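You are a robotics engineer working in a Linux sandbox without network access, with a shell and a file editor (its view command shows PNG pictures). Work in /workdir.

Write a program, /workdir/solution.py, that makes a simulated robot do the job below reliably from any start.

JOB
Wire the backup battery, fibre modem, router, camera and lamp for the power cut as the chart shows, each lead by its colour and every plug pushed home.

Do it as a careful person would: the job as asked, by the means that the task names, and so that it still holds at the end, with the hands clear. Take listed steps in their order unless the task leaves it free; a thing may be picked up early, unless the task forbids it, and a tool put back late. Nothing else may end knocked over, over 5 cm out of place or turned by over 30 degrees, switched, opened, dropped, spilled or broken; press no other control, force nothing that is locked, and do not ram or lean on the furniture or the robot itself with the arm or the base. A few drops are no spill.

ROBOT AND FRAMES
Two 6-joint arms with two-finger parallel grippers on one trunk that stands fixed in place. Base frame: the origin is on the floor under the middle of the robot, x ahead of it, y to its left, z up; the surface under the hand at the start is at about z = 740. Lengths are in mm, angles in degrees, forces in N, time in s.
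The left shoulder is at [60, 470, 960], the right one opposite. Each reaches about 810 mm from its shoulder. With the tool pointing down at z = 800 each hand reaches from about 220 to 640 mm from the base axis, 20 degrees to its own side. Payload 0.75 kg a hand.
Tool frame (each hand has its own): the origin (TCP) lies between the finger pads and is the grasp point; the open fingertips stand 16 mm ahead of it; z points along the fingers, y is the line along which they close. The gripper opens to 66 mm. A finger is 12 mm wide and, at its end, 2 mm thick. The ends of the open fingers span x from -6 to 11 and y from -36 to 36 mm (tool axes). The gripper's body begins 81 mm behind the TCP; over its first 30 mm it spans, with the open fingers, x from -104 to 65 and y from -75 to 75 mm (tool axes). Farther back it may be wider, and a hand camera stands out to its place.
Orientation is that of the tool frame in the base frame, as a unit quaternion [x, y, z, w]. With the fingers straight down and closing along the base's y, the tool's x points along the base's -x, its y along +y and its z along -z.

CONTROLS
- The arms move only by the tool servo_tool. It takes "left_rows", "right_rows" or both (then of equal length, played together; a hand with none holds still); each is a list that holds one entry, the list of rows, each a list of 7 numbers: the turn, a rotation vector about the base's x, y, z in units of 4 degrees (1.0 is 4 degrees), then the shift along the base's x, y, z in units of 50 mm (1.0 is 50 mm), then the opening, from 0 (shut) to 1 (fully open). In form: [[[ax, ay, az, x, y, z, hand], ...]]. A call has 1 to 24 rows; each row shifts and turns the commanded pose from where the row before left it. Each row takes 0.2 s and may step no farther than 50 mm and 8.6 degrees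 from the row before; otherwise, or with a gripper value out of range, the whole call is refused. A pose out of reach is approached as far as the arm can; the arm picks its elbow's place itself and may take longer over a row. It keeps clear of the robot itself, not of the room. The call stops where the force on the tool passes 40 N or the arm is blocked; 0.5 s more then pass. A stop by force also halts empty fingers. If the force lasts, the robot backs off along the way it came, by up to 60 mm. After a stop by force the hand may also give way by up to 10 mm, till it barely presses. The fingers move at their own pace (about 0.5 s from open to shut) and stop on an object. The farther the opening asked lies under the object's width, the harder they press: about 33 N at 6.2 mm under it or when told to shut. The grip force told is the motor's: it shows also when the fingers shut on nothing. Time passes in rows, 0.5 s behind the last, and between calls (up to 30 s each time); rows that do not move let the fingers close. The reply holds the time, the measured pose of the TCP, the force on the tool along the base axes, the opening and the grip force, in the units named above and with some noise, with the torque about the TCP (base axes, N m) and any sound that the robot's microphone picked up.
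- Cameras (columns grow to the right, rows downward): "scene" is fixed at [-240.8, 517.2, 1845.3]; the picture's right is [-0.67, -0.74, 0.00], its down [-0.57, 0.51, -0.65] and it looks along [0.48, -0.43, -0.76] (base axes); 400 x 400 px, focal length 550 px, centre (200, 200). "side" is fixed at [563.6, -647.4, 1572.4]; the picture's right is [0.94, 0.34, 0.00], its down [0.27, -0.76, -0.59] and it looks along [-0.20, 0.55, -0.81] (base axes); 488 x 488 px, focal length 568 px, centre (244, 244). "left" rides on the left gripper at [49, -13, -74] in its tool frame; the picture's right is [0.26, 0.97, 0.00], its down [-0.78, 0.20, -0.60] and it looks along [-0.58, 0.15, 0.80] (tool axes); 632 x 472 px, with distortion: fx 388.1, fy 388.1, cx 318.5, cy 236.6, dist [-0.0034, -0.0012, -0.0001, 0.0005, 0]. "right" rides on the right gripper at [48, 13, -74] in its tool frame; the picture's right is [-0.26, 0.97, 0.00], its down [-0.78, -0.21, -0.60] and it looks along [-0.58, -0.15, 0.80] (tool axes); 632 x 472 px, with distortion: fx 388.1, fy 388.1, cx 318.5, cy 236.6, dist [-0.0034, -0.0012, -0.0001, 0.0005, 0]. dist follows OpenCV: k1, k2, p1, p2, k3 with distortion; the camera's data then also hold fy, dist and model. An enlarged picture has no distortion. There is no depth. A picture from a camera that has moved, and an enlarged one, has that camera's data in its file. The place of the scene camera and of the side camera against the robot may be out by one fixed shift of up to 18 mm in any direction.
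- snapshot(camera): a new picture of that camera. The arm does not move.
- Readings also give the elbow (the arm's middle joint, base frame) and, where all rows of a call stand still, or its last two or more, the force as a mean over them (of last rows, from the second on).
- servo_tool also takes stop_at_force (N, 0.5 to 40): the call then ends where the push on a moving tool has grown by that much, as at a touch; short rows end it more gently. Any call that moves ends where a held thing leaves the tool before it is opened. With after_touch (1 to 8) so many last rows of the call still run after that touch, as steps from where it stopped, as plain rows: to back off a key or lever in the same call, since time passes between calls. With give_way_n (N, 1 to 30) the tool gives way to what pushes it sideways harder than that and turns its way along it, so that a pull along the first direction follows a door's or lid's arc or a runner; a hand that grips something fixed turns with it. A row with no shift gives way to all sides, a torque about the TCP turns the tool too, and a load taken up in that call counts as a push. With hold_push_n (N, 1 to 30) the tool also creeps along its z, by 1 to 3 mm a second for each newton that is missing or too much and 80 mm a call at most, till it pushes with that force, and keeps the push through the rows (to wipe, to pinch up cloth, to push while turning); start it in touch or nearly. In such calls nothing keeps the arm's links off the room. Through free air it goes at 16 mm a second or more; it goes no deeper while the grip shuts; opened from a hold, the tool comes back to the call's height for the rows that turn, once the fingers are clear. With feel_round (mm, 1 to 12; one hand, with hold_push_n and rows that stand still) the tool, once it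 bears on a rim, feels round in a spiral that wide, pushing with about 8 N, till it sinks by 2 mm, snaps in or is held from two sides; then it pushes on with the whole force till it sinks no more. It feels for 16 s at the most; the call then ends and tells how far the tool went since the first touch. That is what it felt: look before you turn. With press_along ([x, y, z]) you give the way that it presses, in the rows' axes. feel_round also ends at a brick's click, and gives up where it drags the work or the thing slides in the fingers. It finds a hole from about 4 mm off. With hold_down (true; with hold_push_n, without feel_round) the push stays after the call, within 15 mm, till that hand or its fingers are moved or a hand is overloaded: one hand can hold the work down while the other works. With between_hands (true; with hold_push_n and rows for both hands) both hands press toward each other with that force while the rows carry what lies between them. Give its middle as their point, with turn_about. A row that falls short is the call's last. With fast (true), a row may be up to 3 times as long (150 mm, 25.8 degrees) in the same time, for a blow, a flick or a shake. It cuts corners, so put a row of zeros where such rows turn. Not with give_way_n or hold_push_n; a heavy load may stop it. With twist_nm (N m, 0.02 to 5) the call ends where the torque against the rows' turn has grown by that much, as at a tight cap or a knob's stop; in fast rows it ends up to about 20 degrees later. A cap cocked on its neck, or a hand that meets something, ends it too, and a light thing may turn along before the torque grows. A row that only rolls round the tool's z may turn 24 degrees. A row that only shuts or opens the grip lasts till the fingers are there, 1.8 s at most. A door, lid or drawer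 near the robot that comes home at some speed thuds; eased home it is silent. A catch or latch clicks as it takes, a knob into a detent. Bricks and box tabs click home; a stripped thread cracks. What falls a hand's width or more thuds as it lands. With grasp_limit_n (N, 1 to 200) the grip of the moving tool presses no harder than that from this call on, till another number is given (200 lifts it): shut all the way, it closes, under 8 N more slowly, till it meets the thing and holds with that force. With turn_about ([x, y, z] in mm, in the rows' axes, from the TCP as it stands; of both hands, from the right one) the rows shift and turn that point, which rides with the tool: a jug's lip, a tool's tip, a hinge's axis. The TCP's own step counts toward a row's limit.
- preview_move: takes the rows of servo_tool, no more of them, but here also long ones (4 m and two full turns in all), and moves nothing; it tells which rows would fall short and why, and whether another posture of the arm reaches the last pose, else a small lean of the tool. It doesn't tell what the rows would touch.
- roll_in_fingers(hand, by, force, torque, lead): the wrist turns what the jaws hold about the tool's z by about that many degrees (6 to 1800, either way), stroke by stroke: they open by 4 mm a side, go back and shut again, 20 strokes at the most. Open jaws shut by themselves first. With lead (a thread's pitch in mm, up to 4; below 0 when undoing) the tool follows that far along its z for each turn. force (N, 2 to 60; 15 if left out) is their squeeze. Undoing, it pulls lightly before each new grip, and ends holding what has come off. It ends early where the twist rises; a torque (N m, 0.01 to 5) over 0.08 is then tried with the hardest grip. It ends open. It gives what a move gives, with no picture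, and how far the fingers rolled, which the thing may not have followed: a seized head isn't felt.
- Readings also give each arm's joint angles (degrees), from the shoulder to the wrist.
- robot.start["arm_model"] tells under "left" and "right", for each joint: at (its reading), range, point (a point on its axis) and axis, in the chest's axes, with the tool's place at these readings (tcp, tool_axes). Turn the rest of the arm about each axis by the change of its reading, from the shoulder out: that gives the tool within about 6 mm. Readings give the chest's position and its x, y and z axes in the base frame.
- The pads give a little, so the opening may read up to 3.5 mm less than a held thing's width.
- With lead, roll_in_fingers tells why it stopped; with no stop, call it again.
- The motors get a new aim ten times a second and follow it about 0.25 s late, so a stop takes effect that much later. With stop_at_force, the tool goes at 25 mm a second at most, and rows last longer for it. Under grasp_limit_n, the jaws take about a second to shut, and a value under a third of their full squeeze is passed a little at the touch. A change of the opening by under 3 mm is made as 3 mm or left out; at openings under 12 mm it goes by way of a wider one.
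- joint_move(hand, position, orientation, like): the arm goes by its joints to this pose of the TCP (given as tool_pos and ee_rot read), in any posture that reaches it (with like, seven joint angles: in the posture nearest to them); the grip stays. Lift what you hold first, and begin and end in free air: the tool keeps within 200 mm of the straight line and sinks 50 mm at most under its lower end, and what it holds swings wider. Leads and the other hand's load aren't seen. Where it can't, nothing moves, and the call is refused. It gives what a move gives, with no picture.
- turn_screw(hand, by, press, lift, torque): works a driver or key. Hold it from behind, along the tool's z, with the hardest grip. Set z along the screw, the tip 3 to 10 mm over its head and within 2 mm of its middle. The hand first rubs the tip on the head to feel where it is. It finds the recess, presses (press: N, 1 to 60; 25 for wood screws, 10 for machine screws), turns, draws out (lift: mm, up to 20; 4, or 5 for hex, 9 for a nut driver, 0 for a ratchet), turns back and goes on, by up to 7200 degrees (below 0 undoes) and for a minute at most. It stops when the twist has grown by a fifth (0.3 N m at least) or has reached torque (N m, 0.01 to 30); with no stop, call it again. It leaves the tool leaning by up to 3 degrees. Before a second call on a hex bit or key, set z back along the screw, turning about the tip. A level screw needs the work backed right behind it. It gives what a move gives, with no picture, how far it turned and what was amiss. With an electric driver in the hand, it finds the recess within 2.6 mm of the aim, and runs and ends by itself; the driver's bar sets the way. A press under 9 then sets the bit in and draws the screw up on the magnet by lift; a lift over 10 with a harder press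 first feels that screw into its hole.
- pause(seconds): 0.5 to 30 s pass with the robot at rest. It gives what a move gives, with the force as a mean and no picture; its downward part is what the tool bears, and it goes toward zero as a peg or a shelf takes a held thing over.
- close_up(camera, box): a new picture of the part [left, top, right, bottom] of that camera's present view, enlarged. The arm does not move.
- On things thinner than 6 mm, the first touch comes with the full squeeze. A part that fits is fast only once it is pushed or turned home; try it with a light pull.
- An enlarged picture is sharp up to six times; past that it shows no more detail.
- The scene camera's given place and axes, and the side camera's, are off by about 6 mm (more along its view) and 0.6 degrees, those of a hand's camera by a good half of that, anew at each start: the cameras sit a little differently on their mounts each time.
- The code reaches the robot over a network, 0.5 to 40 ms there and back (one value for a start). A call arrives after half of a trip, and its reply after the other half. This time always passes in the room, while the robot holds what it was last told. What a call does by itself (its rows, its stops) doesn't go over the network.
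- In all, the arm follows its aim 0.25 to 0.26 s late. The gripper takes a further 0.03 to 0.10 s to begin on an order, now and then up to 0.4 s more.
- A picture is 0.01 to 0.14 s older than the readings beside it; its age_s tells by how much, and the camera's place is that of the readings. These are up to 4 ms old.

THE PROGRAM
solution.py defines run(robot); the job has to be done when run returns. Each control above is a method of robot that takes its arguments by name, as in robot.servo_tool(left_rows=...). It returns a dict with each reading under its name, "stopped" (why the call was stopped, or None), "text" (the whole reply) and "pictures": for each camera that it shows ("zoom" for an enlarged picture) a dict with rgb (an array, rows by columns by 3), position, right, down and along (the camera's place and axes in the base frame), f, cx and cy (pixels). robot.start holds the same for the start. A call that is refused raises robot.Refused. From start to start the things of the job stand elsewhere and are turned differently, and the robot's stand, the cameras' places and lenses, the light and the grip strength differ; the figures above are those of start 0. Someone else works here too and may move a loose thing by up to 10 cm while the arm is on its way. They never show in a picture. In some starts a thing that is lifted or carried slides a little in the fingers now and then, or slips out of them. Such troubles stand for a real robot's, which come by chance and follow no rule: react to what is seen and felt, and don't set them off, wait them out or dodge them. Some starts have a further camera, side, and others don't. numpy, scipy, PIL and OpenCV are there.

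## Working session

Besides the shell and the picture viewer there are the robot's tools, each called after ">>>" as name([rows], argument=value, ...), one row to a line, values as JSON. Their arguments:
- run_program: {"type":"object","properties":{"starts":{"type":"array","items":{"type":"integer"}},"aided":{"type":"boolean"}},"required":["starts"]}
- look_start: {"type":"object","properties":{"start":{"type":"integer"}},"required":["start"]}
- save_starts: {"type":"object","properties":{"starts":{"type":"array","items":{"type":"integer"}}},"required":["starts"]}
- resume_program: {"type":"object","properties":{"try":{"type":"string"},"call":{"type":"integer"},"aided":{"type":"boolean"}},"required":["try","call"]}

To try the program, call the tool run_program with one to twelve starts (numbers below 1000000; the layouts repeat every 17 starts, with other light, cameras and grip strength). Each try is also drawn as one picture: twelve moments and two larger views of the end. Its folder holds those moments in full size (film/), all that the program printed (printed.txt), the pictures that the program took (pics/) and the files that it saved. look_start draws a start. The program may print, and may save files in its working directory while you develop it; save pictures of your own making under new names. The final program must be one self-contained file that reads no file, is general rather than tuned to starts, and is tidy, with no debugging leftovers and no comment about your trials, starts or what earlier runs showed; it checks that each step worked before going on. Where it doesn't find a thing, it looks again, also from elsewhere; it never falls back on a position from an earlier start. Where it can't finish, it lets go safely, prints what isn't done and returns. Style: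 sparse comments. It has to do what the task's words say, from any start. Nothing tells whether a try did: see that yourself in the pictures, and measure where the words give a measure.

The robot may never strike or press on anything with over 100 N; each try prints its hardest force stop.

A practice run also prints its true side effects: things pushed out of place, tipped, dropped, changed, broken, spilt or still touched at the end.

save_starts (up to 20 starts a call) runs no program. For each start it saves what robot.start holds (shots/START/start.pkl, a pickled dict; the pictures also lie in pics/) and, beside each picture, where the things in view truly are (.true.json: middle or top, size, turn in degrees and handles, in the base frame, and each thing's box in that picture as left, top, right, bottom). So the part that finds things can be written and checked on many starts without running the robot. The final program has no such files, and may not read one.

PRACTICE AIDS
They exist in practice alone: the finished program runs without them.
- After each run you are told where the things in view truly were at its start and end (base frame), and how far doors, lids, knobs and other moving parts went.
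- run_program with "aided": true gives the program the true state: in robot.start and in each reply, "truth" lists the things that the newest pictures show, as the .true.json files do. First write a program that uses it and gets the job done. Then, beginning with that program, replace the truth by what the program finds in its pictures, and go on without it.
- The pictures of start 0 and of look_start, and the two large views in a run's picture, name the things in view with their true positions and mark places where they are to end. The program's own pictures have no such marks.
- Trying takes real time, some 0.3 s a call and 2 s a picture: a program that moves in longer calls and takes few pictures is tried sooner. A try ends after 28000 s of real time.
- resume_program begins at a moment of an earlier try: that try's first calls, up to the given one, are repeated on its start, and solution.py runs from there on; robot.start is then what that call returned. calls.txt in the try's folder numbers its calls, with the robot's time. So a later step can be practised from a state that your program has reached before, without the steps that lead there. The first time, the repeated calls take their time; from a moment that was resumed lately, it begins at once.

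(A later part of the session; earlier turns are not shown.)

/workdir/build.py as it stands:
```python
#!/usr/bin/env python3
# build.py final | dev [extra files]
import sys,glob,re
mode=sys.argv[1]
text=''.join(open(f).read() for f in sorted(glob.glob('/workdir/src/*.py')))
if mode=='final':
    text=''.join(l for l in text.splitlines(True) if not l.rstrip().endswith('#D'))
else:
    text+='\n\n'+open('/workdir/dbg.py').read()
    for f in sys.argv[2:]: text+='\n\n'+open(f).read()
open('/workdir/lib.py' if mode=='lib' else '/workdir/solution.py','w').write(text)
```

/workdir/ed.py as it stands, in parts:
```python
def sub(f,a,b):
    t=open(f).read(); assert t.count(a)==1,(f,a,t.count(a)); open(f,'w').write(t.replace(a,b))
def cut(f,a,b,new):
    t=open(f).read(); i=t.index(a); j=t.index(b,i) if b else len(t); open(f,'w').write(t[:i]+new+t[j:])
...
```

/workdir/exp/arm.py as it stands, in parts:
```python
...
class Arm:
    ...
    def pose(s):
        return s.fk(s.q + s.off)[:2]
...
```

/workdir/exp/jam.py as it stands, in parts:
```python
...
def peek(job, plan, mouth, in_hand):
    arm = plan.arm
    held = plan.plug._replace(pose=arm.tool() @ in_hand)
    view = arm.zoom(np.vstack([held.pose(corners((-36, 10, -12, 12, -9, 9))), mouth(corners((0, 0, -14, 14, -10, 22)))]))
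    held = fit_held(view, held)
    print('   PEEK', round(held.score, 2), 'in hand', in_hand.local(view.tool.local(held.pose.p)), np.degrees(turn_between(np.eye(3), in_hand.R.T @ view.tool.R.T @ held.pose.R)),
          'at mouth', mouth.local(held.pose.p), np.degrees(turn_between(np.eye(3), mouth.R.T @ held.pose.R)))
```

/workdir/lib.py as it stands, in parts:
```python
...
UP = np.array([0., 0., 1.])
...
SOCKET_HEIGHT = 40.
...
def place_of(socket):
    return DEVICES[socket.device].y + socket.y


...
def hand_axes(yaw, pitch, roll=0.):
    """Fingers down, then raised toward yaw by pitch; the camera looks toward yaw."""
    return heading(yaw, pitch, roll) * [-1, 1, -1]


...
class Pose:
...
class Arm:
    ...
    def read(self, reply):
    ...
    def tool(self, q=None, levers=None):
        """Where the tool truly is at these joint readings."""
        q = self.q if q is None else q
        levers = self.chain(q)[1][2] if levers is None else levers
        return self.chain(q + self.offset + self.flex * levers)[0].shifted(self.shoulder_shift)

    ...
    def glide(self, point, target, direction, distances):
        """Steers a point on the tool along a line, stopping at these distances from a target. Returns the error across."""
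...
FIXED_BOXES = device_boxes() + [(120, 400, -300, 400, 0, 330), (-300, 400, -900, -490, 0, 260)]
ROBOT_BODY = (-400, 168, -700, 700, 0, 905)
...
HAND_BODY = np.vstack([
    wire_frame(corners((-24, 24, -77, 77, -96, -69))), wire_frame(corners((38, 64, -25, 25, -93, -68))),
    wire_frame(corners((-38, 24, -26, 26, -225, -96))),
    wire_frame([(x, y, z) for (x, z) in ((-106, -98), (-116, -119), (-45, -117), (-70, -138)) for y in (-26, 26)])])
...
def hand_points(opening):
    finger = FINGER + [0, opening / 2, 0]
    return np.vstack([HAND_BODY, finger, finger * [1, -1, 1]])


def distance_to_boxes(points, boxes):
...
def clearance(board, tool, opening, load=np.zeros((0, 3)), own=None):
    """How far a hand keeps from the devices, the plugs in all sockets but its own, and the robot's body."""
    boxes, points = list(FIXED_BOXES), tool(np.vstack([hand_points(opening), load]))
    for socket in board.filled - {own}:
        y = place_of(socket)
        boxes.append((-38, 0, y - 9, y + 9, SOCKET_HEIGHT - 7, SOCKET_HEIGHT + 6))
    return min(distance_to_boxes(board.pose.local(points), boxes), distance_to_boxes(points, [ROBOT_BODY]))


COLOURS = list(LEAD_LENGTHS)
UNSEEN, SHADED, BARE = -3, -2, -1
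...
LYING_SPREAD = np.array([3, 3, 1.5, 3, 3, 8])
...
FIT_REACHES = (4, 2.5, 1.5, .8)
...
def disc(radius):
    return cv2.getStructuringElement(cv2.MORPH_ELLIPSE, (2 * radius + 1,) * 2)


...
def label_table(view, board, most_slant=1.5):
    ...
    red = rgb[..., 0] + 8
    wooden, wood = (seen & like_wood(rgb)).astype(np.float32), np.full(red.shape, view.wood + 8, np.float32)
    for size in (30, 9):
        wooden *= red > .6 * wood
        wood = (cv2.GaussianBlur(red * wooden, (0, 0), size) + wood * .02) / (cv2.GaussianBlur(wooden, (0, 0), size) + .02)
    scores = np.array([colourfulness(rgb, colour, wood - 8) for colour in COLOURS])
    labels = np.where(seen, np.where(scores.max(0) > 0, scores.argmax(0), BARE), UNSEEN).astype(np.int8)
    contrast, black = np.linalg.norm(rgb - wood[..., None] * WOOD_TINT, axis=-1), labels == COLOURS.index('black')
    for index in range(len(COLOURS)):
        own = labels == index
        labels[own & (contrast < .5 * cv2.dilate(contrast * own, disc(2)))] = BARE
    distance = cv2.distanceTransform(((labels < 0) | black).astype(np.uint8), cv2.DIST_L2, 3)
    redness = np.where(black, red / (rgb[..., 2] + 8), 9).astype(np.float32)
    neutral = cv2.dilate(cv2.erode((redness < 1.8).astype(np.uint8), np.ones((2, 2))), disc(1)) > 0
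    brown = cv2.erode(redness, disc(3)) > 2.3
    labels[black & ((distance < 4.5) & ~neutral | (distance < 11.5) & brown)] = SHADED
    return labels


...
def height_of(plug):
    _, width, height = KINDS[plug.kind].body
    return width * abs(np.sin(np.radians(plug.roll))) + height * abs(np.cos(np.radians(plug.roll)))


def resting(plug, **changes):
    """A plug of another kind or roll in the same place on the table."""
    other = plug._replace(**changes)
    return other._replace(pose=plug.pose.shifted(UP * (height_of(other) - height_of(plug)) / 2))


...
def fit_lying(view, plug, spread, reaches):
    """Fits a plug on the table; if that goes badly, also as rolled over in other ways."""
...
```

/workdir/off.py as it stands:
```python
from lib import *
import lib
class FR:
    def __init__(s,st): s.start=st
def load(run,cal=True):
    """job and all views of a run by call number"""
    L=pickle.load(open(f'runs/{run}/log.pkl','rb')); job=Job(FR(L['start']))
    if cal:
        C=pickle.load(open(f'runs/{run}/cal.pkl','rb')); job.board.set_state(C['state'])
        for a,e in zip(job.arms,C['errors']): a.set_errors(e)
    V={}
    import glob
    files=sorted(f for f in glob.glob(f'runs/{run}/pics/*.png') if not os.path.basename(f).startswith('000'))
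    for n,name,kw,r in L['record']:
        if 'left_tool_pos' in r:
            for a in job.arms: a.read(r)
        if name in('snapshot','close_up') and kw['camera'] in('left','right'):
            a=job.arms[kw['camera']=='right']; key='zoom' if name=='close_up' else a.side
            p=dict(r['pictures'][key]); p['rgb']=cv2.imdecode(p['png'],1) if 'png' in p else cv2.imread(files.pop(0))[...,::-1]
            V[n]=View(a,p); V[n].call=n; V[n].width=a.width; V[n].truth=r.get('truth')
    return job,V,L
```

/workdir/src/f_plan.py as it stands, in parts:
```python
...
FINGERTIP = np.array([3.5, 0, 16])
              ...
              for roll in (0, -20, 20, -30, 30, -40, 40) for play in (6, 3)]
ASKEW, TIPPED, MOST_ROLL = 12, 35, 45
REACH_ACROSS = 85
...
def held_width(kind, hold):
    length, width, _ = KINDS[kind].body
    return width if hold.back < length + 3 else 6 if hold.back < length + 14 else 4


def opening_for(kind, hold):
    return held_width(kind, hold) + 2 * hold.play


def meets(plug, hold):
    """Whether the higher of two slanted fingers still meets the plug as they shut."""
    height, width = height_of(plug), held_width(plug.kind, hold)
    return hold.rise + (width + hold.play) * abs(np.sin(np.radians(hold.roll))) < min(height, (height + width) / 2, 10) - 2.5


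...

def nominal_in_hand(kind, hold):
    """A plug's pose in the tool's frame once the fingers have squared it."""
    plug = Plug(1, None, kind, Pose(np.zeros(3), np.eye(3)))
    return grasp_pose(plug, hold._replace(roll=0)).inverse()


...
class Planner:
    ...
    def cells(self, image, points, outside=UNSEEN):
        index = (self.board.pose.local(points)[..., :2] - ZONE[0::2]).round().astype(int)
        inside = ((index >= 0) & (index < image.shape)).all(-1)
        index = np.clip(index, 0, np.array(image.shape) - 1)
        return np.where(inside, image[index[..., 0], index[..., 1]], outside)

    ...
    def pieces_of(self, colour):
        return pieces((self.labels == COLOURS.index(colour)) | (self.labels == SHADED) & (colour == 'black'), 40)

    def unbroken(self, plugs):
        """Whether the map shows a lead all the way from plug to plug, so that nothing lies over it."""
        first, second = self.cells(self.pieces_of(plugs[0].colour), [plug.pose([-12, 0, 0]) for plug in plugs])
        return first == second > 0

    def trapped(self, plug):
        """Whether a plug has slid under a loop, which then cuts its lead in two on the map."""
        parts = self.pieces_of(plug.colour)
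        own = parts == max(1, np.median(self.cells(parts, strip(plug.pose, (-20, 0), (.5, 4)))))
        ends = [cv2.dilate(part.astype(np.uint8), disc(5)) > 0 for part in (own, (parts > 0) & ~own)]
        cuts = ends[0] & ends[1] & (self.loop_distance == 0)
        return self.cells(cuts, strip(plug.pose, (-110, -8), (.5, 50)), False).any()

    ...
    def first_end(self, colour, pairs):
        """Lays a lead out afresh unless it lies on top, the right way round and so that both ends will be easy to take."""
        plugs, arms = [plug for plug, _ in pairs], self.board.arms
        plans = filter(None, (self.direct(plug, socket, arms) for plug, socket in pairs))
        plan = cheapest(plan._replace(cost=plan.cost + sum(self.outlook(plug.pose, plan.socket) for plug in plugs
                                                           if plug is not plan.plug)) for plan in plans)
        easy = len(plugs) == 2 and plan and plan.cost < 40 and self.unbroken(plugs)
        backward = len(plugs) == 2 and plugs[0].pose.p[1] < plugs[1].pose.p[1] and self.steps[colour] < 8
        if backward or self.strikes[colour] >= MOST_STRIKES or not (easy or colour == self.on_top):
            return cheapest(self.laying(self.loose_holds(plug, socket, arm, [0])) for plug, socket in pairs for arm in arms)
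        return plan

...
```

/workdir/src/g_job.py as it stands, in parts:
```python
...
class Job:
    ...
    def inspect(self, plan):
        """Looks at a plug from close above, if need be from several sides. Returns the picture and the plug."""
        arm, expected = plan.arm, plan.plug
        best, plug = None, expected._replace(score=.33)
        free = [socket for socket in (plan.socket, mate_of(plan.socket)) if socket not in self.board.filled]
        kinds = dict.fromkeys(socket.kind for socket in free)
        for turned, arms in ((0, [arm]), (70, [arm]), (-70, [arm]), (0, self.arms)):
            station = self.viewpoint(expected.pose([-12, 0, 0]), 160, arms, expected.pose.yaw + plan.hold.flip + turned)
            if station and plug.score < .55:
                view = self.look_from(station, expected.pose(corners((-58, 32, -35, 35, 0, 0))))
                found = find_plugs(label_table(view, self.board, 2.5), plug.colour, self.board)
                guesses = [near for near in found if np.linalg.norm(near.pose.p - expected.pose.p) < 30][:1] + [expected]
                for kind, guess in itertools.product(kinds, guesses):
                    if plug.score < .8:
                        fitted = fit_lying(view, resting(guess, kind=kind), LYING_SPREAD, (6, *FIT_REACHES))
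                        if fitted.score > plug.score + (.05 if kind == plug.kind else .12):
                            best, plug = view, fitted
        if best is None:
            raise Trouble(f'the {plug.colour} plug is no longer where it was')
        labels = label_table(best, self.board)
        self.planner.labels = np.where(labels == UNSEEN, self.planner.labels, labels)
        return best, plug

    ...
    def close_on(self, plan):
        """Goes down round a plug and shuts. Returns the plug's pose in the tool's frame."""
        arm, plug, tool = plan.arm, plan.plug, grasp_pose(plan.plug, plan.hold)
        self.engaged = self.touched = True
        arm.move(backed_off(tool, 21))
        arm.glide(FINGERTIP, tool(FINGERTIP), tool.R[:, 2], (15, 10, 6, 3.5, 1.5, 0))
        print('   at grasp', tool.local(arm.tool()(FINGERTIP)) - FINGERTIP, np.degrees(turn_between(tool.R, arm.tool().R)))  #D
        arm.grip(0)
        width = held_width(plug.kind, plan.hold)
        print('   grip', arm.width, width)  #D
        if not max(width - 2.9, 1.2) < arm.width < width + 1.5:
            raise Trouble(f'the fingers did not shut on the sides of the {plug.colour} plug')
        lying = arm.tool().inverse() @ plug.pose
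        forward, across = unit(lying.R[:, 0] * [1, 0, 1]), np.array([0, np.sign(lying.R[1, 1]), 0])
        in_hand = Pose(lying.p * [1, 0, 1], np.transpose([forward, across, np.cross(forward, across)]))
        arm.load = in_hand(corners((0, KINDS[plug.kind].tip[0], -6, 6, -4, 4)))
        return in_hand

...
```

```bash
cd /workdir && ./build.py lib && cat t39.py ed.py exp/cont.py exp/at.py; sed -n '/^def restore/,/^def /p' dbg.py; grep -A4 "^CHECKPOINT 12[0-9][0-9]" runs/033_start61/dbg.txt | grep "CHECK\|lead\|PLAN" | cut -c1-220; grep "LAY$" runs/03[13]_start*/dbg.txt | grep " left " | sed 's/Socket(device=//; s/label.*colour=//' | cut -c6-170 | tail -32
```

```text
from off import *
import glob,io,contextlib
# t39.py run:call,... plan at checkpoints
class R:
    start=None; calls=0
for a in sys.argv[1:]:
    run,calls=a.split(':')
    for c in calls.split(','):
        job,_=restore(R(),run,int(c)); pl=job.planner; B=job.board.pose
        half=[c for c in COLOURS if len(pl.plugged(c))==1]; pl.on_top=half[0] if half else pl.on_top
        buf=io.StringIO(); t=time.time()
        with contextlib.redirect_stdout(buf): plan=pl.next_plan()
        s=f'{run[-2:]}:{c} t{time.time()-t:.0f} '
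        if plan:
            s+=f'{plan.plug.colour} c{plan.cost:.0f} {plan.arm.side[0]} {plan.socket.device[:3]} '+','.join(map(str,plan.hold))+(' UNPLUG' if plan.socket in job.board.filled else ' COVERED' if pl.covered(plan.plug,plan.hold) else '')
            if plan.spot: s+=f' spot {B.local(plan.spot.p)[:2].round()} {plan.spot.yaw:.0f}'
            if plan.foot: s+=f' foot {B.local(plan.foot.p)[:2].round()}'
        print(s)
def sub(f,a,b):
    t=open(f).read(); assert t.count(a)==1,(f,a,t.count(a)); open(f,'w').write(t.replace(a,b))
def cut(f,a,b,new):
    t=open(f).read(); i=t.index(a); j=t.index(b,i) if b else len(t); open(f,'w').write(t[:i]+new+t[j:])
A,B,C,D,E,F,G=[f'/workdir/src/{n}.py' for n in 'a_base b_arm c_board d_space e_table f_plan g_job'.split()]
def run(robot):
    import traceback
    global CALL_CAP
    def clock_of(run, call):
        return float([l for l in open(f'/workdir/runs/{run}/calls.txt') if l.split()[0] == str(call)][0].split()[1])
    RUN, CALL, more = min(CASES, key=lambda c: abs(clock_of(c[0], c[1]) - robot.start['clock']))
    robot = Recorder(robot); sys.stdout = open('dbg.txt', 'w', buffering=1); t = time.time()
    CALL_CAP = CALL + more
    print('resumed', RUN, CALL)
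    try:
        job, _ = restore(robot, RUN, CALL)
        for a in job.arms: a.__dict__.setdefault('heard_pop', False)
        job.wire(); job.finish()
    except Exception: print(traceback.format_exc()[-300:])
    finally: print('time', time.time() - t, robot.calls); robot.save(); sys.stdout.flush()
CASES = [('029_start39', 1348, 420), ('029_start39', 1043, 420), ('025_start47', 161, 260)]
def restore(robot, run, call):
    start = robot.start
    robot.start = pickle.load(open(f'/workdir/runs/{run}/log.pkl', 'rb'))['start']
    job = Job(robot); robot.calls = call
    state = unflatten(pickle.load(open(f'/workdir/runs/{run}/ck{call}.pkl', 'rb')), job)
    job.__dict__.update(state['job']); job.board.set_state(state['state'])
    for a, d in zip(job.arms, state['arms']): a.__dict__.update(d)
    job.board.filled = state.get('filled', job.board.filled)
    if 'planner' in state:
        job.planner.__dict__.update(state['planner']); job.planner.steps, job.planner.strikes = Counter(job.planner.steps), Counter(job.planner.strikes)
    else:
        job.planner.labels = job.__dict__.pop('labels')[12:, :910]
    return job, state['more']


PAL = np.array([(0, 255, 255), (0, 0, 255), (0, 0, 0), (255, 80, 0), (255, 255, 255), (0, 200, 0), (90, 90, 90), (40, 70, 110), (60, 100, 150)], 'u1')


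def show_map(job):
CHECKPOINT 1220
   lead red 0 [(0.78, 'barrel', -133.0, 348.0, 78), (0.72, 'barrel', -220.0, -167.0, -96)]
PLAN 1222 Socket(device='FIBRE', label='9V', y=-23, kind='barrel', colour='red') 159 left (5, 30, 0, 0.7, 0, 6) [-148.36   61.29    6.  ] [-200.  360.    6.] LAY
CHECKPOINT 1267
   lead red 0 [(0.85, 'barrel', -163.0, 62.0, -78)]
PLAN 1269 Socket(device='BACKUP', label='9V', y=69, kind='barrel', colour='red') 8 right (12, 25, 0, 0.7, 0, 6) None
CHECKPOINT 1285
031_start48/dbg.txt:PLAN 252 'FIBRE', 'yellow') 28 left (12, 10, 0, 0.7, 0, 6) [-120.  -30.    6.] [-140.  360.    6.] LAY
031_start50/dbg.txt:PLAN 258 'FIBRE', 'yellow') 22 left (12, 10, 0, 0.7, 0, 6) [-210.85    8.3     6.  ] [-170.  360.    6.] LAY
031_start53/dbg.txt:PLAN 253 'FIBRE', 'yellow') 7 left (18, 10, 0, 0.7, 0, 6) [-200.  -30.    6.] [-160.  360.    6.] LAY
031_start53/dbg.txt:PLAN 587 'ROUTER', 'blue') 83 left (12, 10, 0, 0.7, 0, 3) [-181.42  -40.84    6.  ] [-200.  360.    6.] LAY
033_start54/dbg.txt:PLAN 84 'FIBRE', 'yellow') 22 left (12, 30, -15, 0.7, 0, 6) [-172.79    4.42    6.  ] [-170.  360.    6.] LAY
033_start55/dbg.txt:PLAN 258 'FIBRE', 'yellow') 21 left (12, 30, -15, 0.7, 0, 6) [-150.  -30.    6.] [-130.  360.    6.] LAY
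033_start56/dbg.txt:PLAN 328 'FIBRE', 'yellow') 13 left (12, 10, 0, 0.7, 0, 6) [-100.  -30.    6.] [-160.  360.    6.] LAY
033_start56/dbg.txt:PLAN 969 'ROUTER', 'black') 20 left (12, 10, 0, 0.7, 0, 6) [-160.  -69.    6.] [-200.  360.    6.] LAY
033_start56/dbg.txt:PLAN 1317 'FIBRE', 'red') 29 left (12, 10, 0, 0.7, 0, 6) [-197.67 -137.35    6.  ] [-190.  360.    6.] LAY
033_start57/dbg.txt:PLAN 612 'FIBRE', 'yellow') 48 left (30, 10, 0, 0.3, 0, 6) [-201.23    7.54    6.  ] [-200.  360.    6.] LAY
033_start60/dbg.txt:PLAN 768 'FIBRE', 'red') 47 left (12, 10, 0, 0.7, 0, 6) [-193.    -88.01    6.  ] [-190.  360.    6.] LAY
033_start61/dbg.txt:PLAN 1222 'FIBRE', 'red') 159 left (5, 30, 0, 0.7, 0, 6) [-148.36   61.29    6.  ] [-200.  360.    6.] LAY
033_start62/dbg.txt:PLAN 90 'FIBRE', 'yellow') 50 left (12, 10, 0, 0.7, 0, 6) [-155.67   58.67    6.  ] [-140.  360.    6.] LAY
033_start63/dbg.txt:PLAN 85 'FIBRE', 'yellow') 5 left (12, 10, 0, 0.7, 0, 6) [-180.  -30.    6.] [-200.  360.    6.] LAY
033_start63/dbg.txt:PLAN 760 'ROUTER', 'black') 7 left (12, 30, 0, 0.7, 0, 6) [-200.  -89.    6.] [-200.  340.    6.] LAY
033_start63/dbg.txt:PLAN 940 'FIBRE', 'red') 30 left (12, 10, 0, 0.7, 0, 6) [-184.5  -91.     6. ] [-200.  360.    6.] LAY
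033_start64/dbg.txt:PLAN 283 'FIBRE', 'yellow') 43 left (12, 10, -15, 0.7, 0, 6) [-166.57   56.85    6.  ] [-170.  360.    6.] LAY
033_start65/dbg.txt:PLAN 305 'FIBRE', 'yellow') 22 left (12, 10, 0, 0.7, 0, 6) [-200.  -30.    6.] [-140.  360.    6.] LAY
033_start65/dbg.txt:PLAN 687 'FIBRE', 'red') 39 left (12, 30, 0, 0.7, 0, 6) [-130.61  -43.21    6.  ] [-190.  360.    6.] LAY
```

```bash
cd /workdir && cat > /tmp/e1.py <<'E'
from ed import *
sub(G,"held = plan.plug._replace(pose=arm.tool() @ in_hand)","held = plan.plug._replace(pose=arm.tool() @ in_hand, roll=0)")
sub(F,"ASKEW, TIPPED, MOST_ROLL = 12, 35, 45","ASKEW, TIPPED, MOST_ROLL = 12, 60, 45")
cut(F,"def meets(plug, hold):","def nominal_in_hand",'''def on_body(hold):
    return hold.back < 25


def meets(plug, hold):
    """Whether the higher of two slanted fingers still meets the plug as they shut."""
    height, width = height_of(plug), held_width(plug.kind, hold)
    if on_body(hold) and abs(plug.roll) > ASKEW:
        return hold.play < 4 and hold.rise < 1 and abs(hold.roll) < 20
    return hold.rise + (width + hold.play) * abs(np.sin(np.radians(hold.roll))) < min(height, (height + width) / 2, 10) - 2.5


def grasp_pose(plug, hold):
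    """The tool's pose for a hold on a plug that lies on the table; a hold on the body follows its slope and roll."""
    slope = np.degrees(np.arcsin(plug.pose.R[2, 0]))
    roll = np.clip(plug.roll, -MOST_ROLL, MOST_ROLL) * (abs(plug.roll) > ASKEW)
    way = on_body(hold) * (-1 if hold.flip else 1)
    axes = hand_axes(plug.pose.yaw + hold.flip, hold.pitch + way * slope, hold.roll + way * roll)
    above = hold.rise + 5 * abs(axes[2, 0]) + opening_for(plug.kind, hold) / 2 * abs(axes[2, 1])
    return Pose(plug.pose([-hold.back, 0, 0]) + UP * (above - height_of(plug) / 2) - axes @ FINGERTIP, axes)


''')
cut(D,'''    """How far a hand keeps from the devices''',None,'''    """How far a hand keeps from the devices, the plugs in all sockets but its own and the robot, and its body from the table."""
    boxes, points = list(FIXED_BOXES), tool(np.vstack([hand_points(opening), load]))
    for socket in board.filled - {own}:
        y = place_of(socket)
        boxes.append((-38, 0, y - 9, y + 9, SOCKET_HEIGHT - 7, SOCKET_HEIGHT + 6))
    local = board.pose.local(points)
    return min(distance_to_boxes(local, boxes), distance_to_boxes(points, [ROBOT_BODY]), local[:len(HAND_BODY), 2].min() + 6)
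''')
sub(G,"        if not max(width - 2.9, 1.2) < arm.width < width + 1.5:","        if not (width - 2.9 if on_body(plan.hold) else 1.2) < arm.width < width + 1.5:")
E
python3 /tmp/e1.py 2>&1 || PYTHONPATH=/workdir python3 /tmp/e1.py; grep -h "at grasp" runs/03[13]_start*/dbg.txt | sed 's/.*grasp \[//; s/\].*//' | python3 -c "
import sys,numpy as np
a=np.array([[float(x) for x in l.split()] for l in sys.stdin]); print(len(a)); print(np.percentile(a,[1,5,25,50,75,95,99],axis=0).round(1))"
```

```text
442
[[-1.7 -2.3 -4.1]
 [-1.  -1.2 -2.4]
 [-0.4 -0.3 -0.8]
 [-0.   0.  -0.4]
 [ 0.3  0.4  0. ]
 [ 0.8  1.1  0.5]
 [ 1.3  1.7  1. ]]
```

```bash
cd /workdir && cat > /tmp/e2.py <<'E'
from ed import *
sub(G,'''        arm.glide(FINGERTIP, tool(FINGERTIP), tool.R[:, 2], (15, 10, 6, 3.5, 1.5, 0))
''','''        arm.glide(FINGERTIP, tool(FINGERTIP), tool.R[:, 2], (15, 10, 6, 3.5, 1.5, 0))
        for _ in range(2):
            if tool.local(arm.tool()(FINGERTIP))[2] < FINGERTIP[2] - 1.5:
                arm.glide(FINGERTIP, tool(FINGERTIP), tool.R[:, 2], [0])
''')
cut(F,'''        """Whether the map shows a lead all the way''','''    def trapped''','''        """Whether the map shows a lead all the way from plug to plug and clear of all loops, so that nothing lies over it."""
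        parts = self.pieces_of(plugs[0].colour)
        first, second = self.cells(parts, [plug.pose([-12, 0, 0]) for plug in plugs])
        return first == second > 0 and self.loop_distance[parts == first].min() > 4

''')
sub(F,'''        backward = len(plugs) == 2 and plugs[0].pose.p[1] < plugs[1].pose.p[1] and self.steps[colour] < 8
        if backward or''','''        amiss = self.steps[colour] < 8 and (len(plugs) < 2 or plugs[0].pose.p[1] < plugs[1].pose.p[1])
        if amiss or''')
sub(G,'''                    if plug.score < .8:
                        fitted = fit_lying(view, resting(guess, kind=kind), LYING_SPREAD, (6, *FIT_REACHES))
                        if fitted.score > plug.score + (.05 if kind == plug.kind else .12):
                            best, plug = view, fitted
''','''                    if plug.score < .8 or (abs(plug.roll) > ASKEW and kind != plug.kind):
                        fitted = fit_lying(view, resting(guess, kind=kind), LYING_SPREAD, (6, *FIT_REACHES))
                        if merit(fitted) > merit(plug) + .03:
                            best, plug = view, fitted
''')
sub(G,'''        arm, expected = plan.arm, plan.plug
''','''        def merit(fit):
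            return fit.score - .08 * (fit.kind != plan.plug.kind) - .08 * (abs(fit.roll) > ASKEW)

        arm, expected = plan.arm, plan.plug
''')
E
PYTHONPATH=/workdir python3 /tmp/e2.py && ./build.py lib && timeout 300 python3 t45.py 033_start55:530:543:-100:-20 033_start55:585:599:-120:10 033_start58:1083:1097:-130:-90 | cut -c1-150 | grep -v piece
```

```text
033_start55 105.0 centre [117.08  73.56  39.44]
033_start55 99.0 centre [87.56 58.16 25.64]
033_start58 96.0 centre [ 50.16 110.88  45.44]
```

View /workdir/v/b.png

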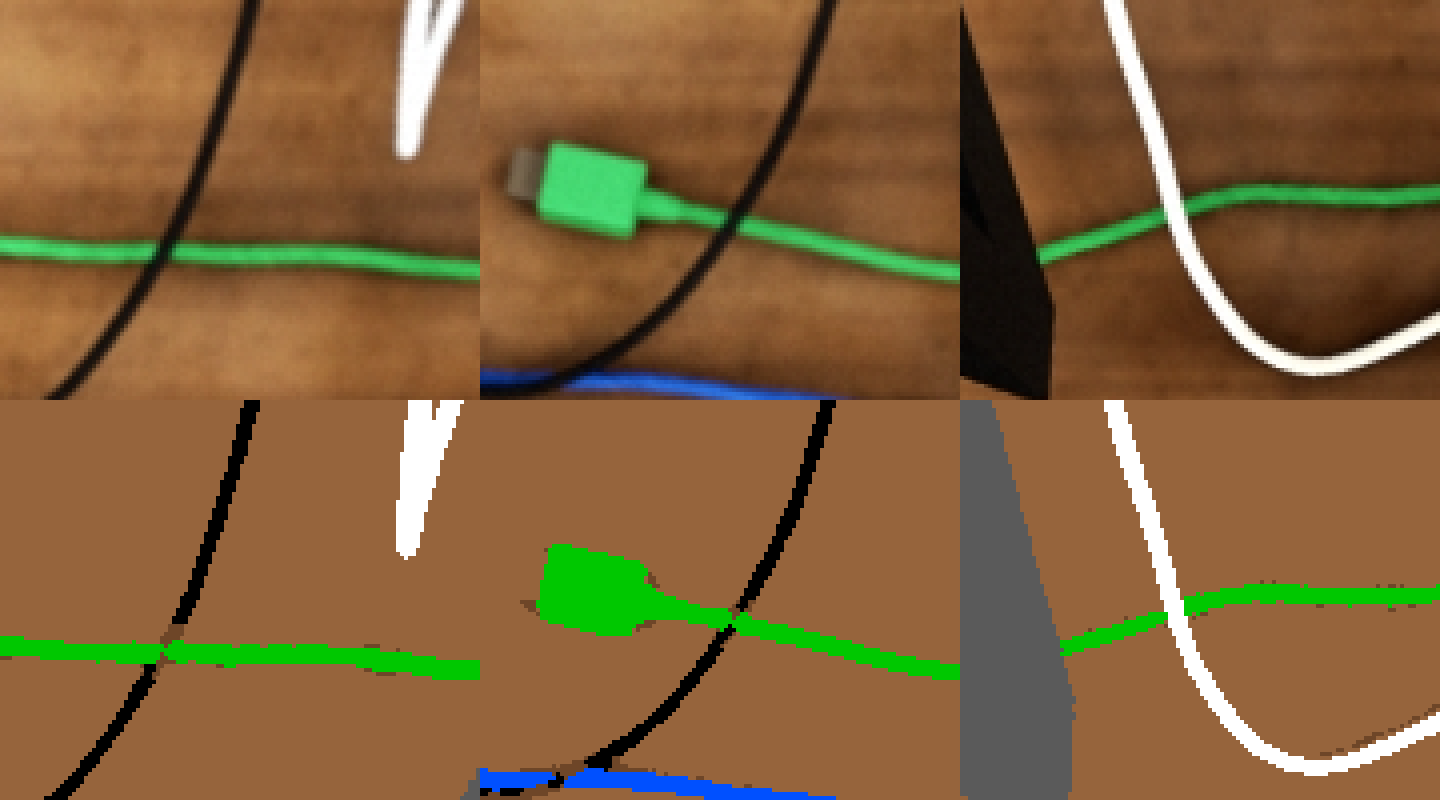

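```bash
cd /workdir && cat > /tmp/e3.py <<'E'
from ed import *
sub(E,'''        labels[own & (contrast < .5 * cv2.dilate(contrast * own, disc(2)))] = BARE
''','''        labels[own & ~black & (brightness < .42 * cv2.dilate(brightness * own, disc(4)))] = SHADED
        labels[own & (contrast < .5 * cv2.dilate(contrast * own, disc(2)))] = BARE
''')
sub(E,'''    for index in range(len(COLOURS)):
        own''','''    brightness = rgb.max(-1)
    for index in range(len(COLOURS)):
        own''')
E
PYTHONPATH=/workdir python3 /tmp/e3.py && ./build.py lib && timeout 500 python3 t45.py 033_start55:530:543:-100:-20 033_start55:585:599:-120:10 033_start58:1718:1731:-160:70 033_start62:1127:1141:-130:-120 | cut -c1-150 | grep -v piece
```

```text
033_start55 105.0 centre [117.08  73.56  39.44]
033_start55 99.0 centre [87.56 58.16 25.64]
033_start58 75.0 centre [64.6  16.76  7.76]
033_start62 92.0 centre [18.6  11.36  6.96]
```

View /workdir/v/b.png

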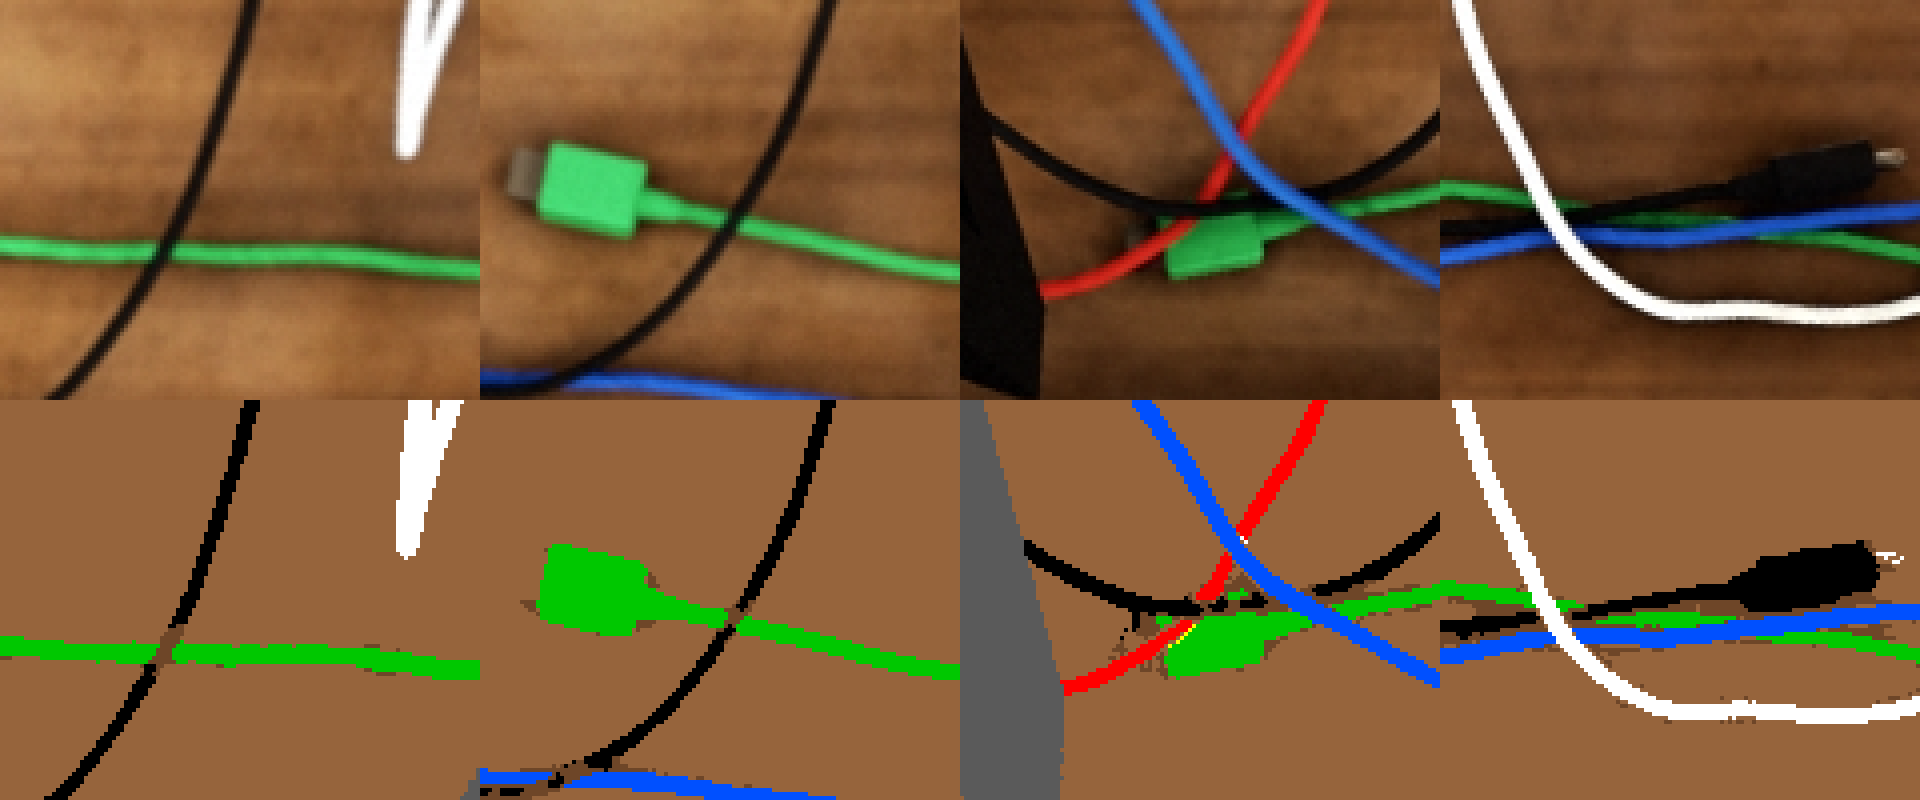

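```bash
cd /workdir && PYTHONPATH=. python3 -c "
from ed import *
sub(F,'cuts = ends[0] & ends[1] & (self.loop_distance == 0)','cuts = ends[0] & ends[1] & (self.loop_distance < 2)')" && cat > t51.py <<'E'
import re,sys,glob,numpy as np,collections
vec=lambda s:[np.array([float(x) for x in v.split()]) for v in re.findall(r'\[(.*?)\]',s)]
np.set_printoptions(precision=1,suppress=True,linewidth=200)
for f in sorted(sum((glob.glob(f'runs/{a}_start*/dbg.txt') for a in sys.argv[1:]),[])):
    L=open(f).read().split('\n'); plan=None; n=0
    for i,l in enumerate(L):
        if l.startswith('PLAN'): plan=l; n=0
        if l.startswith('   held'):
            n+=1; j=i+1; snap=False; P=[]
            while j<len(L) and not L[j].startswith(('   held','PLAN','   gap','TROUBLE')):
                if 'snap' in L[j]: snap=True
                m=re.match(r'   push (\d+\.?\d*) ',L[j])
                if m and float(m[1])>0: P.append((float(m[1]),*vec(L[j])))
                j+=1
            if not P or snap and n==1 or not L[j].startswith('   held') and not snap: continue
            dev=re.search(r"device='(\w+)', label='([\w ]+)'",plan); hold=re.search(r'(left|right) \((\d+), (\d+)',plan)
            nxt=vec(L[j]) if not snap else [np.zeros(3)]*2
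            print(f[14:16],dev[1][:3],dev[2],hold[1][0],hold[2],hold[3],'n',n,'OK ' if snap else 'rim' if P[-1][0]<=12 else 'JAM',int(P[-1][0]),'tip',P[-1][1],'rot',P[-1][2],'F',P[-1][3].round(),*([] if snap else ['slip',nxt[0][[0,2]],'pitch %.1f'%nxt[1][1]]))
E
python3 t51.py 031 033 | grep -v "^55"
```

```text
50 BAC USB A r 12 25 n 1 JAM 26 tip [10.3 -1.4 -1.3] rot [-1.   0.1  1. ] F [-36.  -8.   3.] slip [-0.2  0.5] pitch -1.9
50 BAC USB A r 12 25 n 2 JAM 28 tip [ 9.2 -0.8 -1.7] rot [-1.1  0.1  1. ] F [-38.  -8.   3.] slip [-0.5  1.7] pitch -6.4
50 BAC USB A r 12 25 n 3 JAM 22 tip [ 6.8 -0.1 -0.1] rot [-0.8  0.2  1. ] F [-35.  -5.   4.] slip [-1.6  2.1] pitch -5.4
50 CAM 5V r 12 25 n 1 rim 12 tip [-1.4  0.5 -2.9] rot [-0.5  0.6  0.3] F [-11.   1.   1.] slip [0.2 2.1] pitch -10.8
50 FIB LAN l 12 25 n 1 rim 12 tip [2.2 0.2 0. ] rot [ 0.4  0.6 -0.3] F [-16.  -2.   7.] slip [-0.4  0.8] pitch -2.6
50 FIB LAN l 12 25 n 2 OK  18 tip [12.6  0.1  0.9] rot [ 0.  -0.2 -0.6] F [-25.   1.   1.]
50 CAM 5V r 16 20 n 1 rim 12 tip [ 0.8  0.  -3. ] rot [-0.2  0.4  0.2] F [-11.   2.  -0.] slip [0.  0.1] pitch -0.5
50 CAM 5V r 16 20 n 2 OK  12 tip [ 6.3 -0.1 -0.4] rot [-0.1 -0.3  0.6] F [-16.   0.   2.]
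51 CAM 5V r 12 25 n 1 rim 12 tip [-0.2  0.4 -2.8] rot [-0.1  0.4  0.1] F [-16.   0.   5.] slip [-0. -0.] pitch 0.1
51 CAM 5V r 12 25 n 2 OK  14 tip [5.8 0.4 0.1] rot [-0.1 -0.1  0.6] F [-16.  -2.   2.]
51 BAC 9V r 12 25 n 1 JAM 20 tip [ 5.5  0.7 -1.2] rot [-0.4  0.1  0.4] F [-21.   1.   5.] slip [-0.1  2. ] pitch -11.1
52 ROU WAN l 12 25 n 1 rim 12 tip [ 1.4 -1.1 -0.5] rot [ 0.3  0.3 -0.3] F [-18.   0.   7.] slip [-0.1  0.1] pitch -0.2
52 ROU WAN l 12 25 n 2 OK  18 tip [11.5 -1.1 -0. ] rot [-0.2 -0.3 -0.8] F [-22.   0.  -1.]
52 BAC USB B r 16 25 n 1 JAM 26 tip [ 5.7  1.3 -1.2] rot [-0.4 -0.1  0.6] F [-36.  -5.   4.] slip [-0.3  1.6] pitch -4.7
52 BAC USB B r 16 25 n 2 JAM 24 tip [5.1 1.  0.2] rot [-0.1 -0.1  0.2] F [-33.  -5.   4.] slip [-0.1  0.2] pitch -0.5
52 BAC USB B r 16 25 n 3 JAM 24 tip [4.9 0.8 0.4] rot [-0.4  0.2  0.5] F [-30.  -2.   4.] slip [-0.2  1.4] pitch -4.2
52 BAC USB B r 16 25 n 4 JAM 26 tip [5.1 1.  0.6] rot [-0.3  0.   0.7] F [-36.  -6.   3.] slip [-0.1  0.7] pitch -1.9
56 ROU WAN l 12 25 n 1 JAM 24 tip [ 9.2 -1.3 -0.2] rot [ 0.2  0.1 -0.2] F [-36.   1.   5.] slip [-0.1  2.3] pitch -9.7
56 ROU WAN l 12 25 n 2 JAM 30 tip [ 8.7 -1.4 -1. ] rot [ 0.3  0.  -0.9] F [-35.  -2.   1.] slip [-0.6  3. ] pitch -10.9
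56 FIB LAN l 12 25 n 1 JAM 54 tip [10.7 -0.7 -0.2] rot [ 0.2 -0.  -0.7] F [-34.  -1.  -0.] slip [-0.6  0.5] pitch -1.1
56 FIB LAN l 12 25 n 2 JAM 30 tip [ 9.8 -1.3 -0.8] rot [ 0.5  0.1 -0.8] F [-36.  -1.  -1.] slip [-0.1  2.6] pitch -11.0
56 FIB LAN l 12 25 n 3 rim 12 tip [ 1.2 -0.2 -1.6] rot [ 0.1  0.7 -0.4] F [-20.  -0.   5.] slip [-0.2  0. ] pitch 1.4
56 FIB LAN l 12 25 n 4 rim 12 tip [ 0.6 -0.2 -1.6] rot [0.1 0.6 0.1] F [-16.  -1.   5.] slip [-0.2  0.1] pitch 0.6
56 FIB LAN l 12 25 n 5 rim 12 tip [ 1.4 -0.3 -0.2] rot [-0.3  0.3 -0. ] F [-20.  -0.   6.] slip [-0.2  0.1] pitch 0.4
56 FIB LAN l 12 25 n 6 OK  26 tip [13.5 -1.2 -0.8] rot [ 0.1 -0.3 -0.3] F [-30.  -0.  -1.]
56 ROU 12V l 12 25 n 1 JAM 36 tip [ 9.2 -0.7 -2.2] rot [ 0.1  0.3 -0.4] F [-35.   3.   4.] slip [0. 2.] pitch -8.7
56 ROU 12V l 12 25 n 2 JAM 30 tip [ 7.5 -2.2 -1.1] rot [ 0.2  0.  -0.4] F [-39.   1.   1.] slip [-1.4  0.3] pitch -0.8
56 ROU 12V l 12 25 n 3 JAM 28 tip [ 7.9 -2.2 -1.1] rot [-0.1  0.2 -0.6] F [-30.  -4.   0.] slip [-0.7  0.4] pitch -0.9
57 CAM 5V r 12 20 n 1 rim 12 tip [-0.4 -1.  -2.5] rot [-0.1  0.6  0. ] F [-15.  -1.   0.] slip [-0.1  0.1] pitch -0.4
57 CAM 5V r 12 20 n 2 OK  14 tip [ 6.  -0.1 -0. ] rot [-0.1  0.1  0.1] F [-19.  -3.   3.]
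58 BAC 9V r 12 25 n 1 JAM 22 tip [ 6.4  0.  -0.8] rot [-0.8  0.   0.5] F [-29. -10.   3.] slip [0.5 2.2] pitch -10.2
58 BAC 9V r 12 25 n 2 JAM 24 tip [ 6.8  0.4 -2.1] rot [-0.5 -0.   1.3] F [-29.  -9.   1.] slip [-0.2  2.3] pitch -10.4
58 BAC 9V r 9 30 n 1 JAM 24 tip [ 7.2  0.1 -0.1] rot [-1.  -0.3  1. ] F [-27.  -9.   2.] slip [-0.2  0.5] pitch -1.5
58 BAC 9V r 9 30 n 2 JAM 20 tip [ 6.3 -0.1 -0.5] rot [-0.5  0.1  0.3] F [-32. -15.   4.] slip [-0.1  0.3] pitch -0.7
58 BAC 9V r 9 30 n 3 OK  20 tip [6.3 0.2 0.2] rot [-1.   0.3  0.7] F [-32. -17.   2.]
58 BAC USB A r 12 25 n 1 JAM 24 tip [ 4.1 -0.4 -0. ] rot [-0.5  0.2  0.4] F [-34.  -9.   5.] slip [-0.2  0.2] pitch -0.3
58 BAC USB A r 12 25 n 2 JAM 26 tip [ 3.8 -0.2 -0.8] rot [-0.3  0.3  0.4] F [-34.  -7.   4.] slip [-0.4  0.2] pitch 0.0
58 BAC USB A r 12 25 n 3 rim 12 tip [ 0.5  0.8 -1.6] rot [-0.6  0.4  0.2] F [-22.  -6.   4.] slip [-0.2  0.1] pitch 0.2
58 BAC USB A r 12 25 n 4 JAM 24 tip [ 3.1 -0.  -0. ] rot [-0.3  0.1  0.2] F [-34.  -8.   6.] slip [-0.1  0.1] pitch -0.2
58 BAC USB A r 12 25 n 5 JAM 26 tip [ 3.3  1.1 -0. ] rot [-0.4  0.3  0.7] F [-38. -10.   5.] slip [-0.3  0.7] pitch -4.6
60 ROU WAN l 16 20 n 1 rim 12 tip [ 1.1 -0.3 -0.5] rot [ 0.3  0.3 -0.4] F [-19.   2.   4.] slip [-0.1  0.3] pitch -0.7
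60 ROU WAN l 16 20 n 2 JAM 26 tip [6.7 0.2 1. ] rot [ 0.1 -0.1 -0.7] F [-36.   2.   2.] slip [-0.3  2.8] pitch -11.0
60 CAM 5V r 12 25 n 1 rim 12 tip [ 0.7  1.8 -2.6] rot [-0.2  0.6  0.2] F [-11.   3.   3.] slip [-0.1  0.2] pitch -0.3
60 BAC USB B r 12 25 n 1 rim 12 tip [ 0.5  2.  -5. ] rot [-0.1  0.3  0.6] F [-20.  -4.  -1.] slip [-0.  0.] pitch -0.1
60 BAC USB B r 12 25 n 2 OK  16 tip [ 9.6 -0.2 -0.2] rot [-0.3 -0.4  0.6] F [-25.  -6.   1.]
61 FIB LAN l 12 25 n 1 rim 12 tip [ 1.3 -0.  -0.1] rot [0.6 0.5 0.1] F [-20.   1.   6.] slip [-0.1  0.2] pitch -0.9
61 FIB LAN l 12 25 n 2 rim 12 tip [ 1.2 -1.  -0.4] rot [ 0.   0.4 -0.1] F [-15.  -1.   6.] slip [-0.  0.] pitch -0.1
61 FIB LAN l 12 25 n 3 rim 12 tip [-0.4 -2.6 -4.3] rot [ 0.4  0.6 -0.4] F [-14.  -1.  -2.] slip [-0.  0.] pitch -0.0
61 FIB LAN l 12 25 n 4 OK  18 tip [12.6 -0.9  0.5] rot [-0.  -0.4 -0.6] F [-26.   2.   1.]
62 FIB LAN l 12 25 n 1 rim 12 tip [ 2.2 -1.4 -0.5] rot [-0.1  0.4 -0. ] F [-21.   2.   7.] slip [-0.2  0.2] pitch 0.0
62 FIB LAN l 12 25 n 2 OK  24 tip [12.9 -1.1 -0.9] rot [ 0.  -0.2 -1. ] F [-31.   3.   2.]
62 ROU WAN l 12 25 n 1 JAM 24 tip [ 7.9 -1.4 -0.5] rot [ 0.1  0.  -0.9] F [-30.   9.   2.] slip [-0.2  1.2] pitch -3.8
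62 ROU WAN l 12 25 n 2 JAM 26 tip [ 3.  -1.8 -0.5] rot [ 0.1  0.2 -0.7] F [-35.  15.   2.] slip [-0.2  0.7] pitch -2.6
62 ROU WAN l 12 25 n 3 rim 12 tip [ 0.5 -1.7 -0.1] rot [ 0.2  0.4 -0.3] F [-16.   0.   6.] slip [-0.1  0.1] pitch -0.6
62 ROU WAN l 12 25 n 4 rim 12 tip [ 1.1 -1.6 -0.2] rot [ 0.2  0.2 -0.3] F [-16.  -0.   3.] slip [0. 0.] pitch -0.2
62 ROU WAN l 12 25 n 5 JAM 26 tip [ 3.6 -1.7  0.6] rot [ 0.1  0.1 -0.7] F [-35.  16.   2.] slip [-0.3  0.8] pitch -2.8
62 ROU WAN l 9 30 n 1 JAM 26 tip [10.9 -1.2 -0.5] rot [ 0.5  0.1 -1.1] F [-32.  12.   2.] slip [-0.5  1.2] pitch -3.2
62 ROU WAN l 9 30 n 2 JAM 28 tip [10.3 -1.4 -0.3] rot [ 0.8 -0.3 -1.6] F [-34.  14.   2.] slip [-0.6  1.3] pitch -4.0
62 ROU WAN l 9 30 n 3 JAM 28 tip [ 3.5 -1.7  0.3] rot [ 0.6  0.1 -1. ] F [-32.   9.   5.] slip [-0.6  0.8] pitch -2.5
62 ROU WAN l 9 30 n 4 JAM 22 tip [ 3.  -1.5 -0. ] rot [ 0.3  0.2 -0.4] F [-34.  13.   3.] slip [-0.3  0.8] pitch -2.5
62 ROU LAN r 12 25 n 1 JAM 26 tip [10.6  1.1 -0.4] rot [-0.9 -0.1  1.1] F [-30. -11.   1.] slip [-0.5  0.9] pitch -2.2
62 ROU LAN r 12 25 n 2 OK  20 tip [15.   0.8 -1.2] rot [-0.5 -0.8  1.1] F [-20.   0.   0.]
63 CAM 5V r 12 25 n 1 rim 12 tip [-1.9  1.4 -4.2] rot [-0.3  0.1 -0. ] F [-12.   2.   0.] slip [-0.  0.] pitch -0.1
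63 CAM 5V r 12 25 n 2 OK  14 tip [ 3.3 -0.4 -0.1] rot [-0.3 -0.2  0.1] F [-16.   1.   1.]
63 BAC USB A r 12 25 n 1 JAM 18 tip [ 4.3 -0.8 -0.2] rot [-0.3  0.1 -0.1] F [-34. -13.   3.] slip [-0.5  1.1] pitch -4.9
63 ROU LAN l 12 25 n 2 OK  14 tip [13.5 -0.8 -0.2] rot [-0.1 -0.1  0.5] F [-22.  -4.   2.]
```

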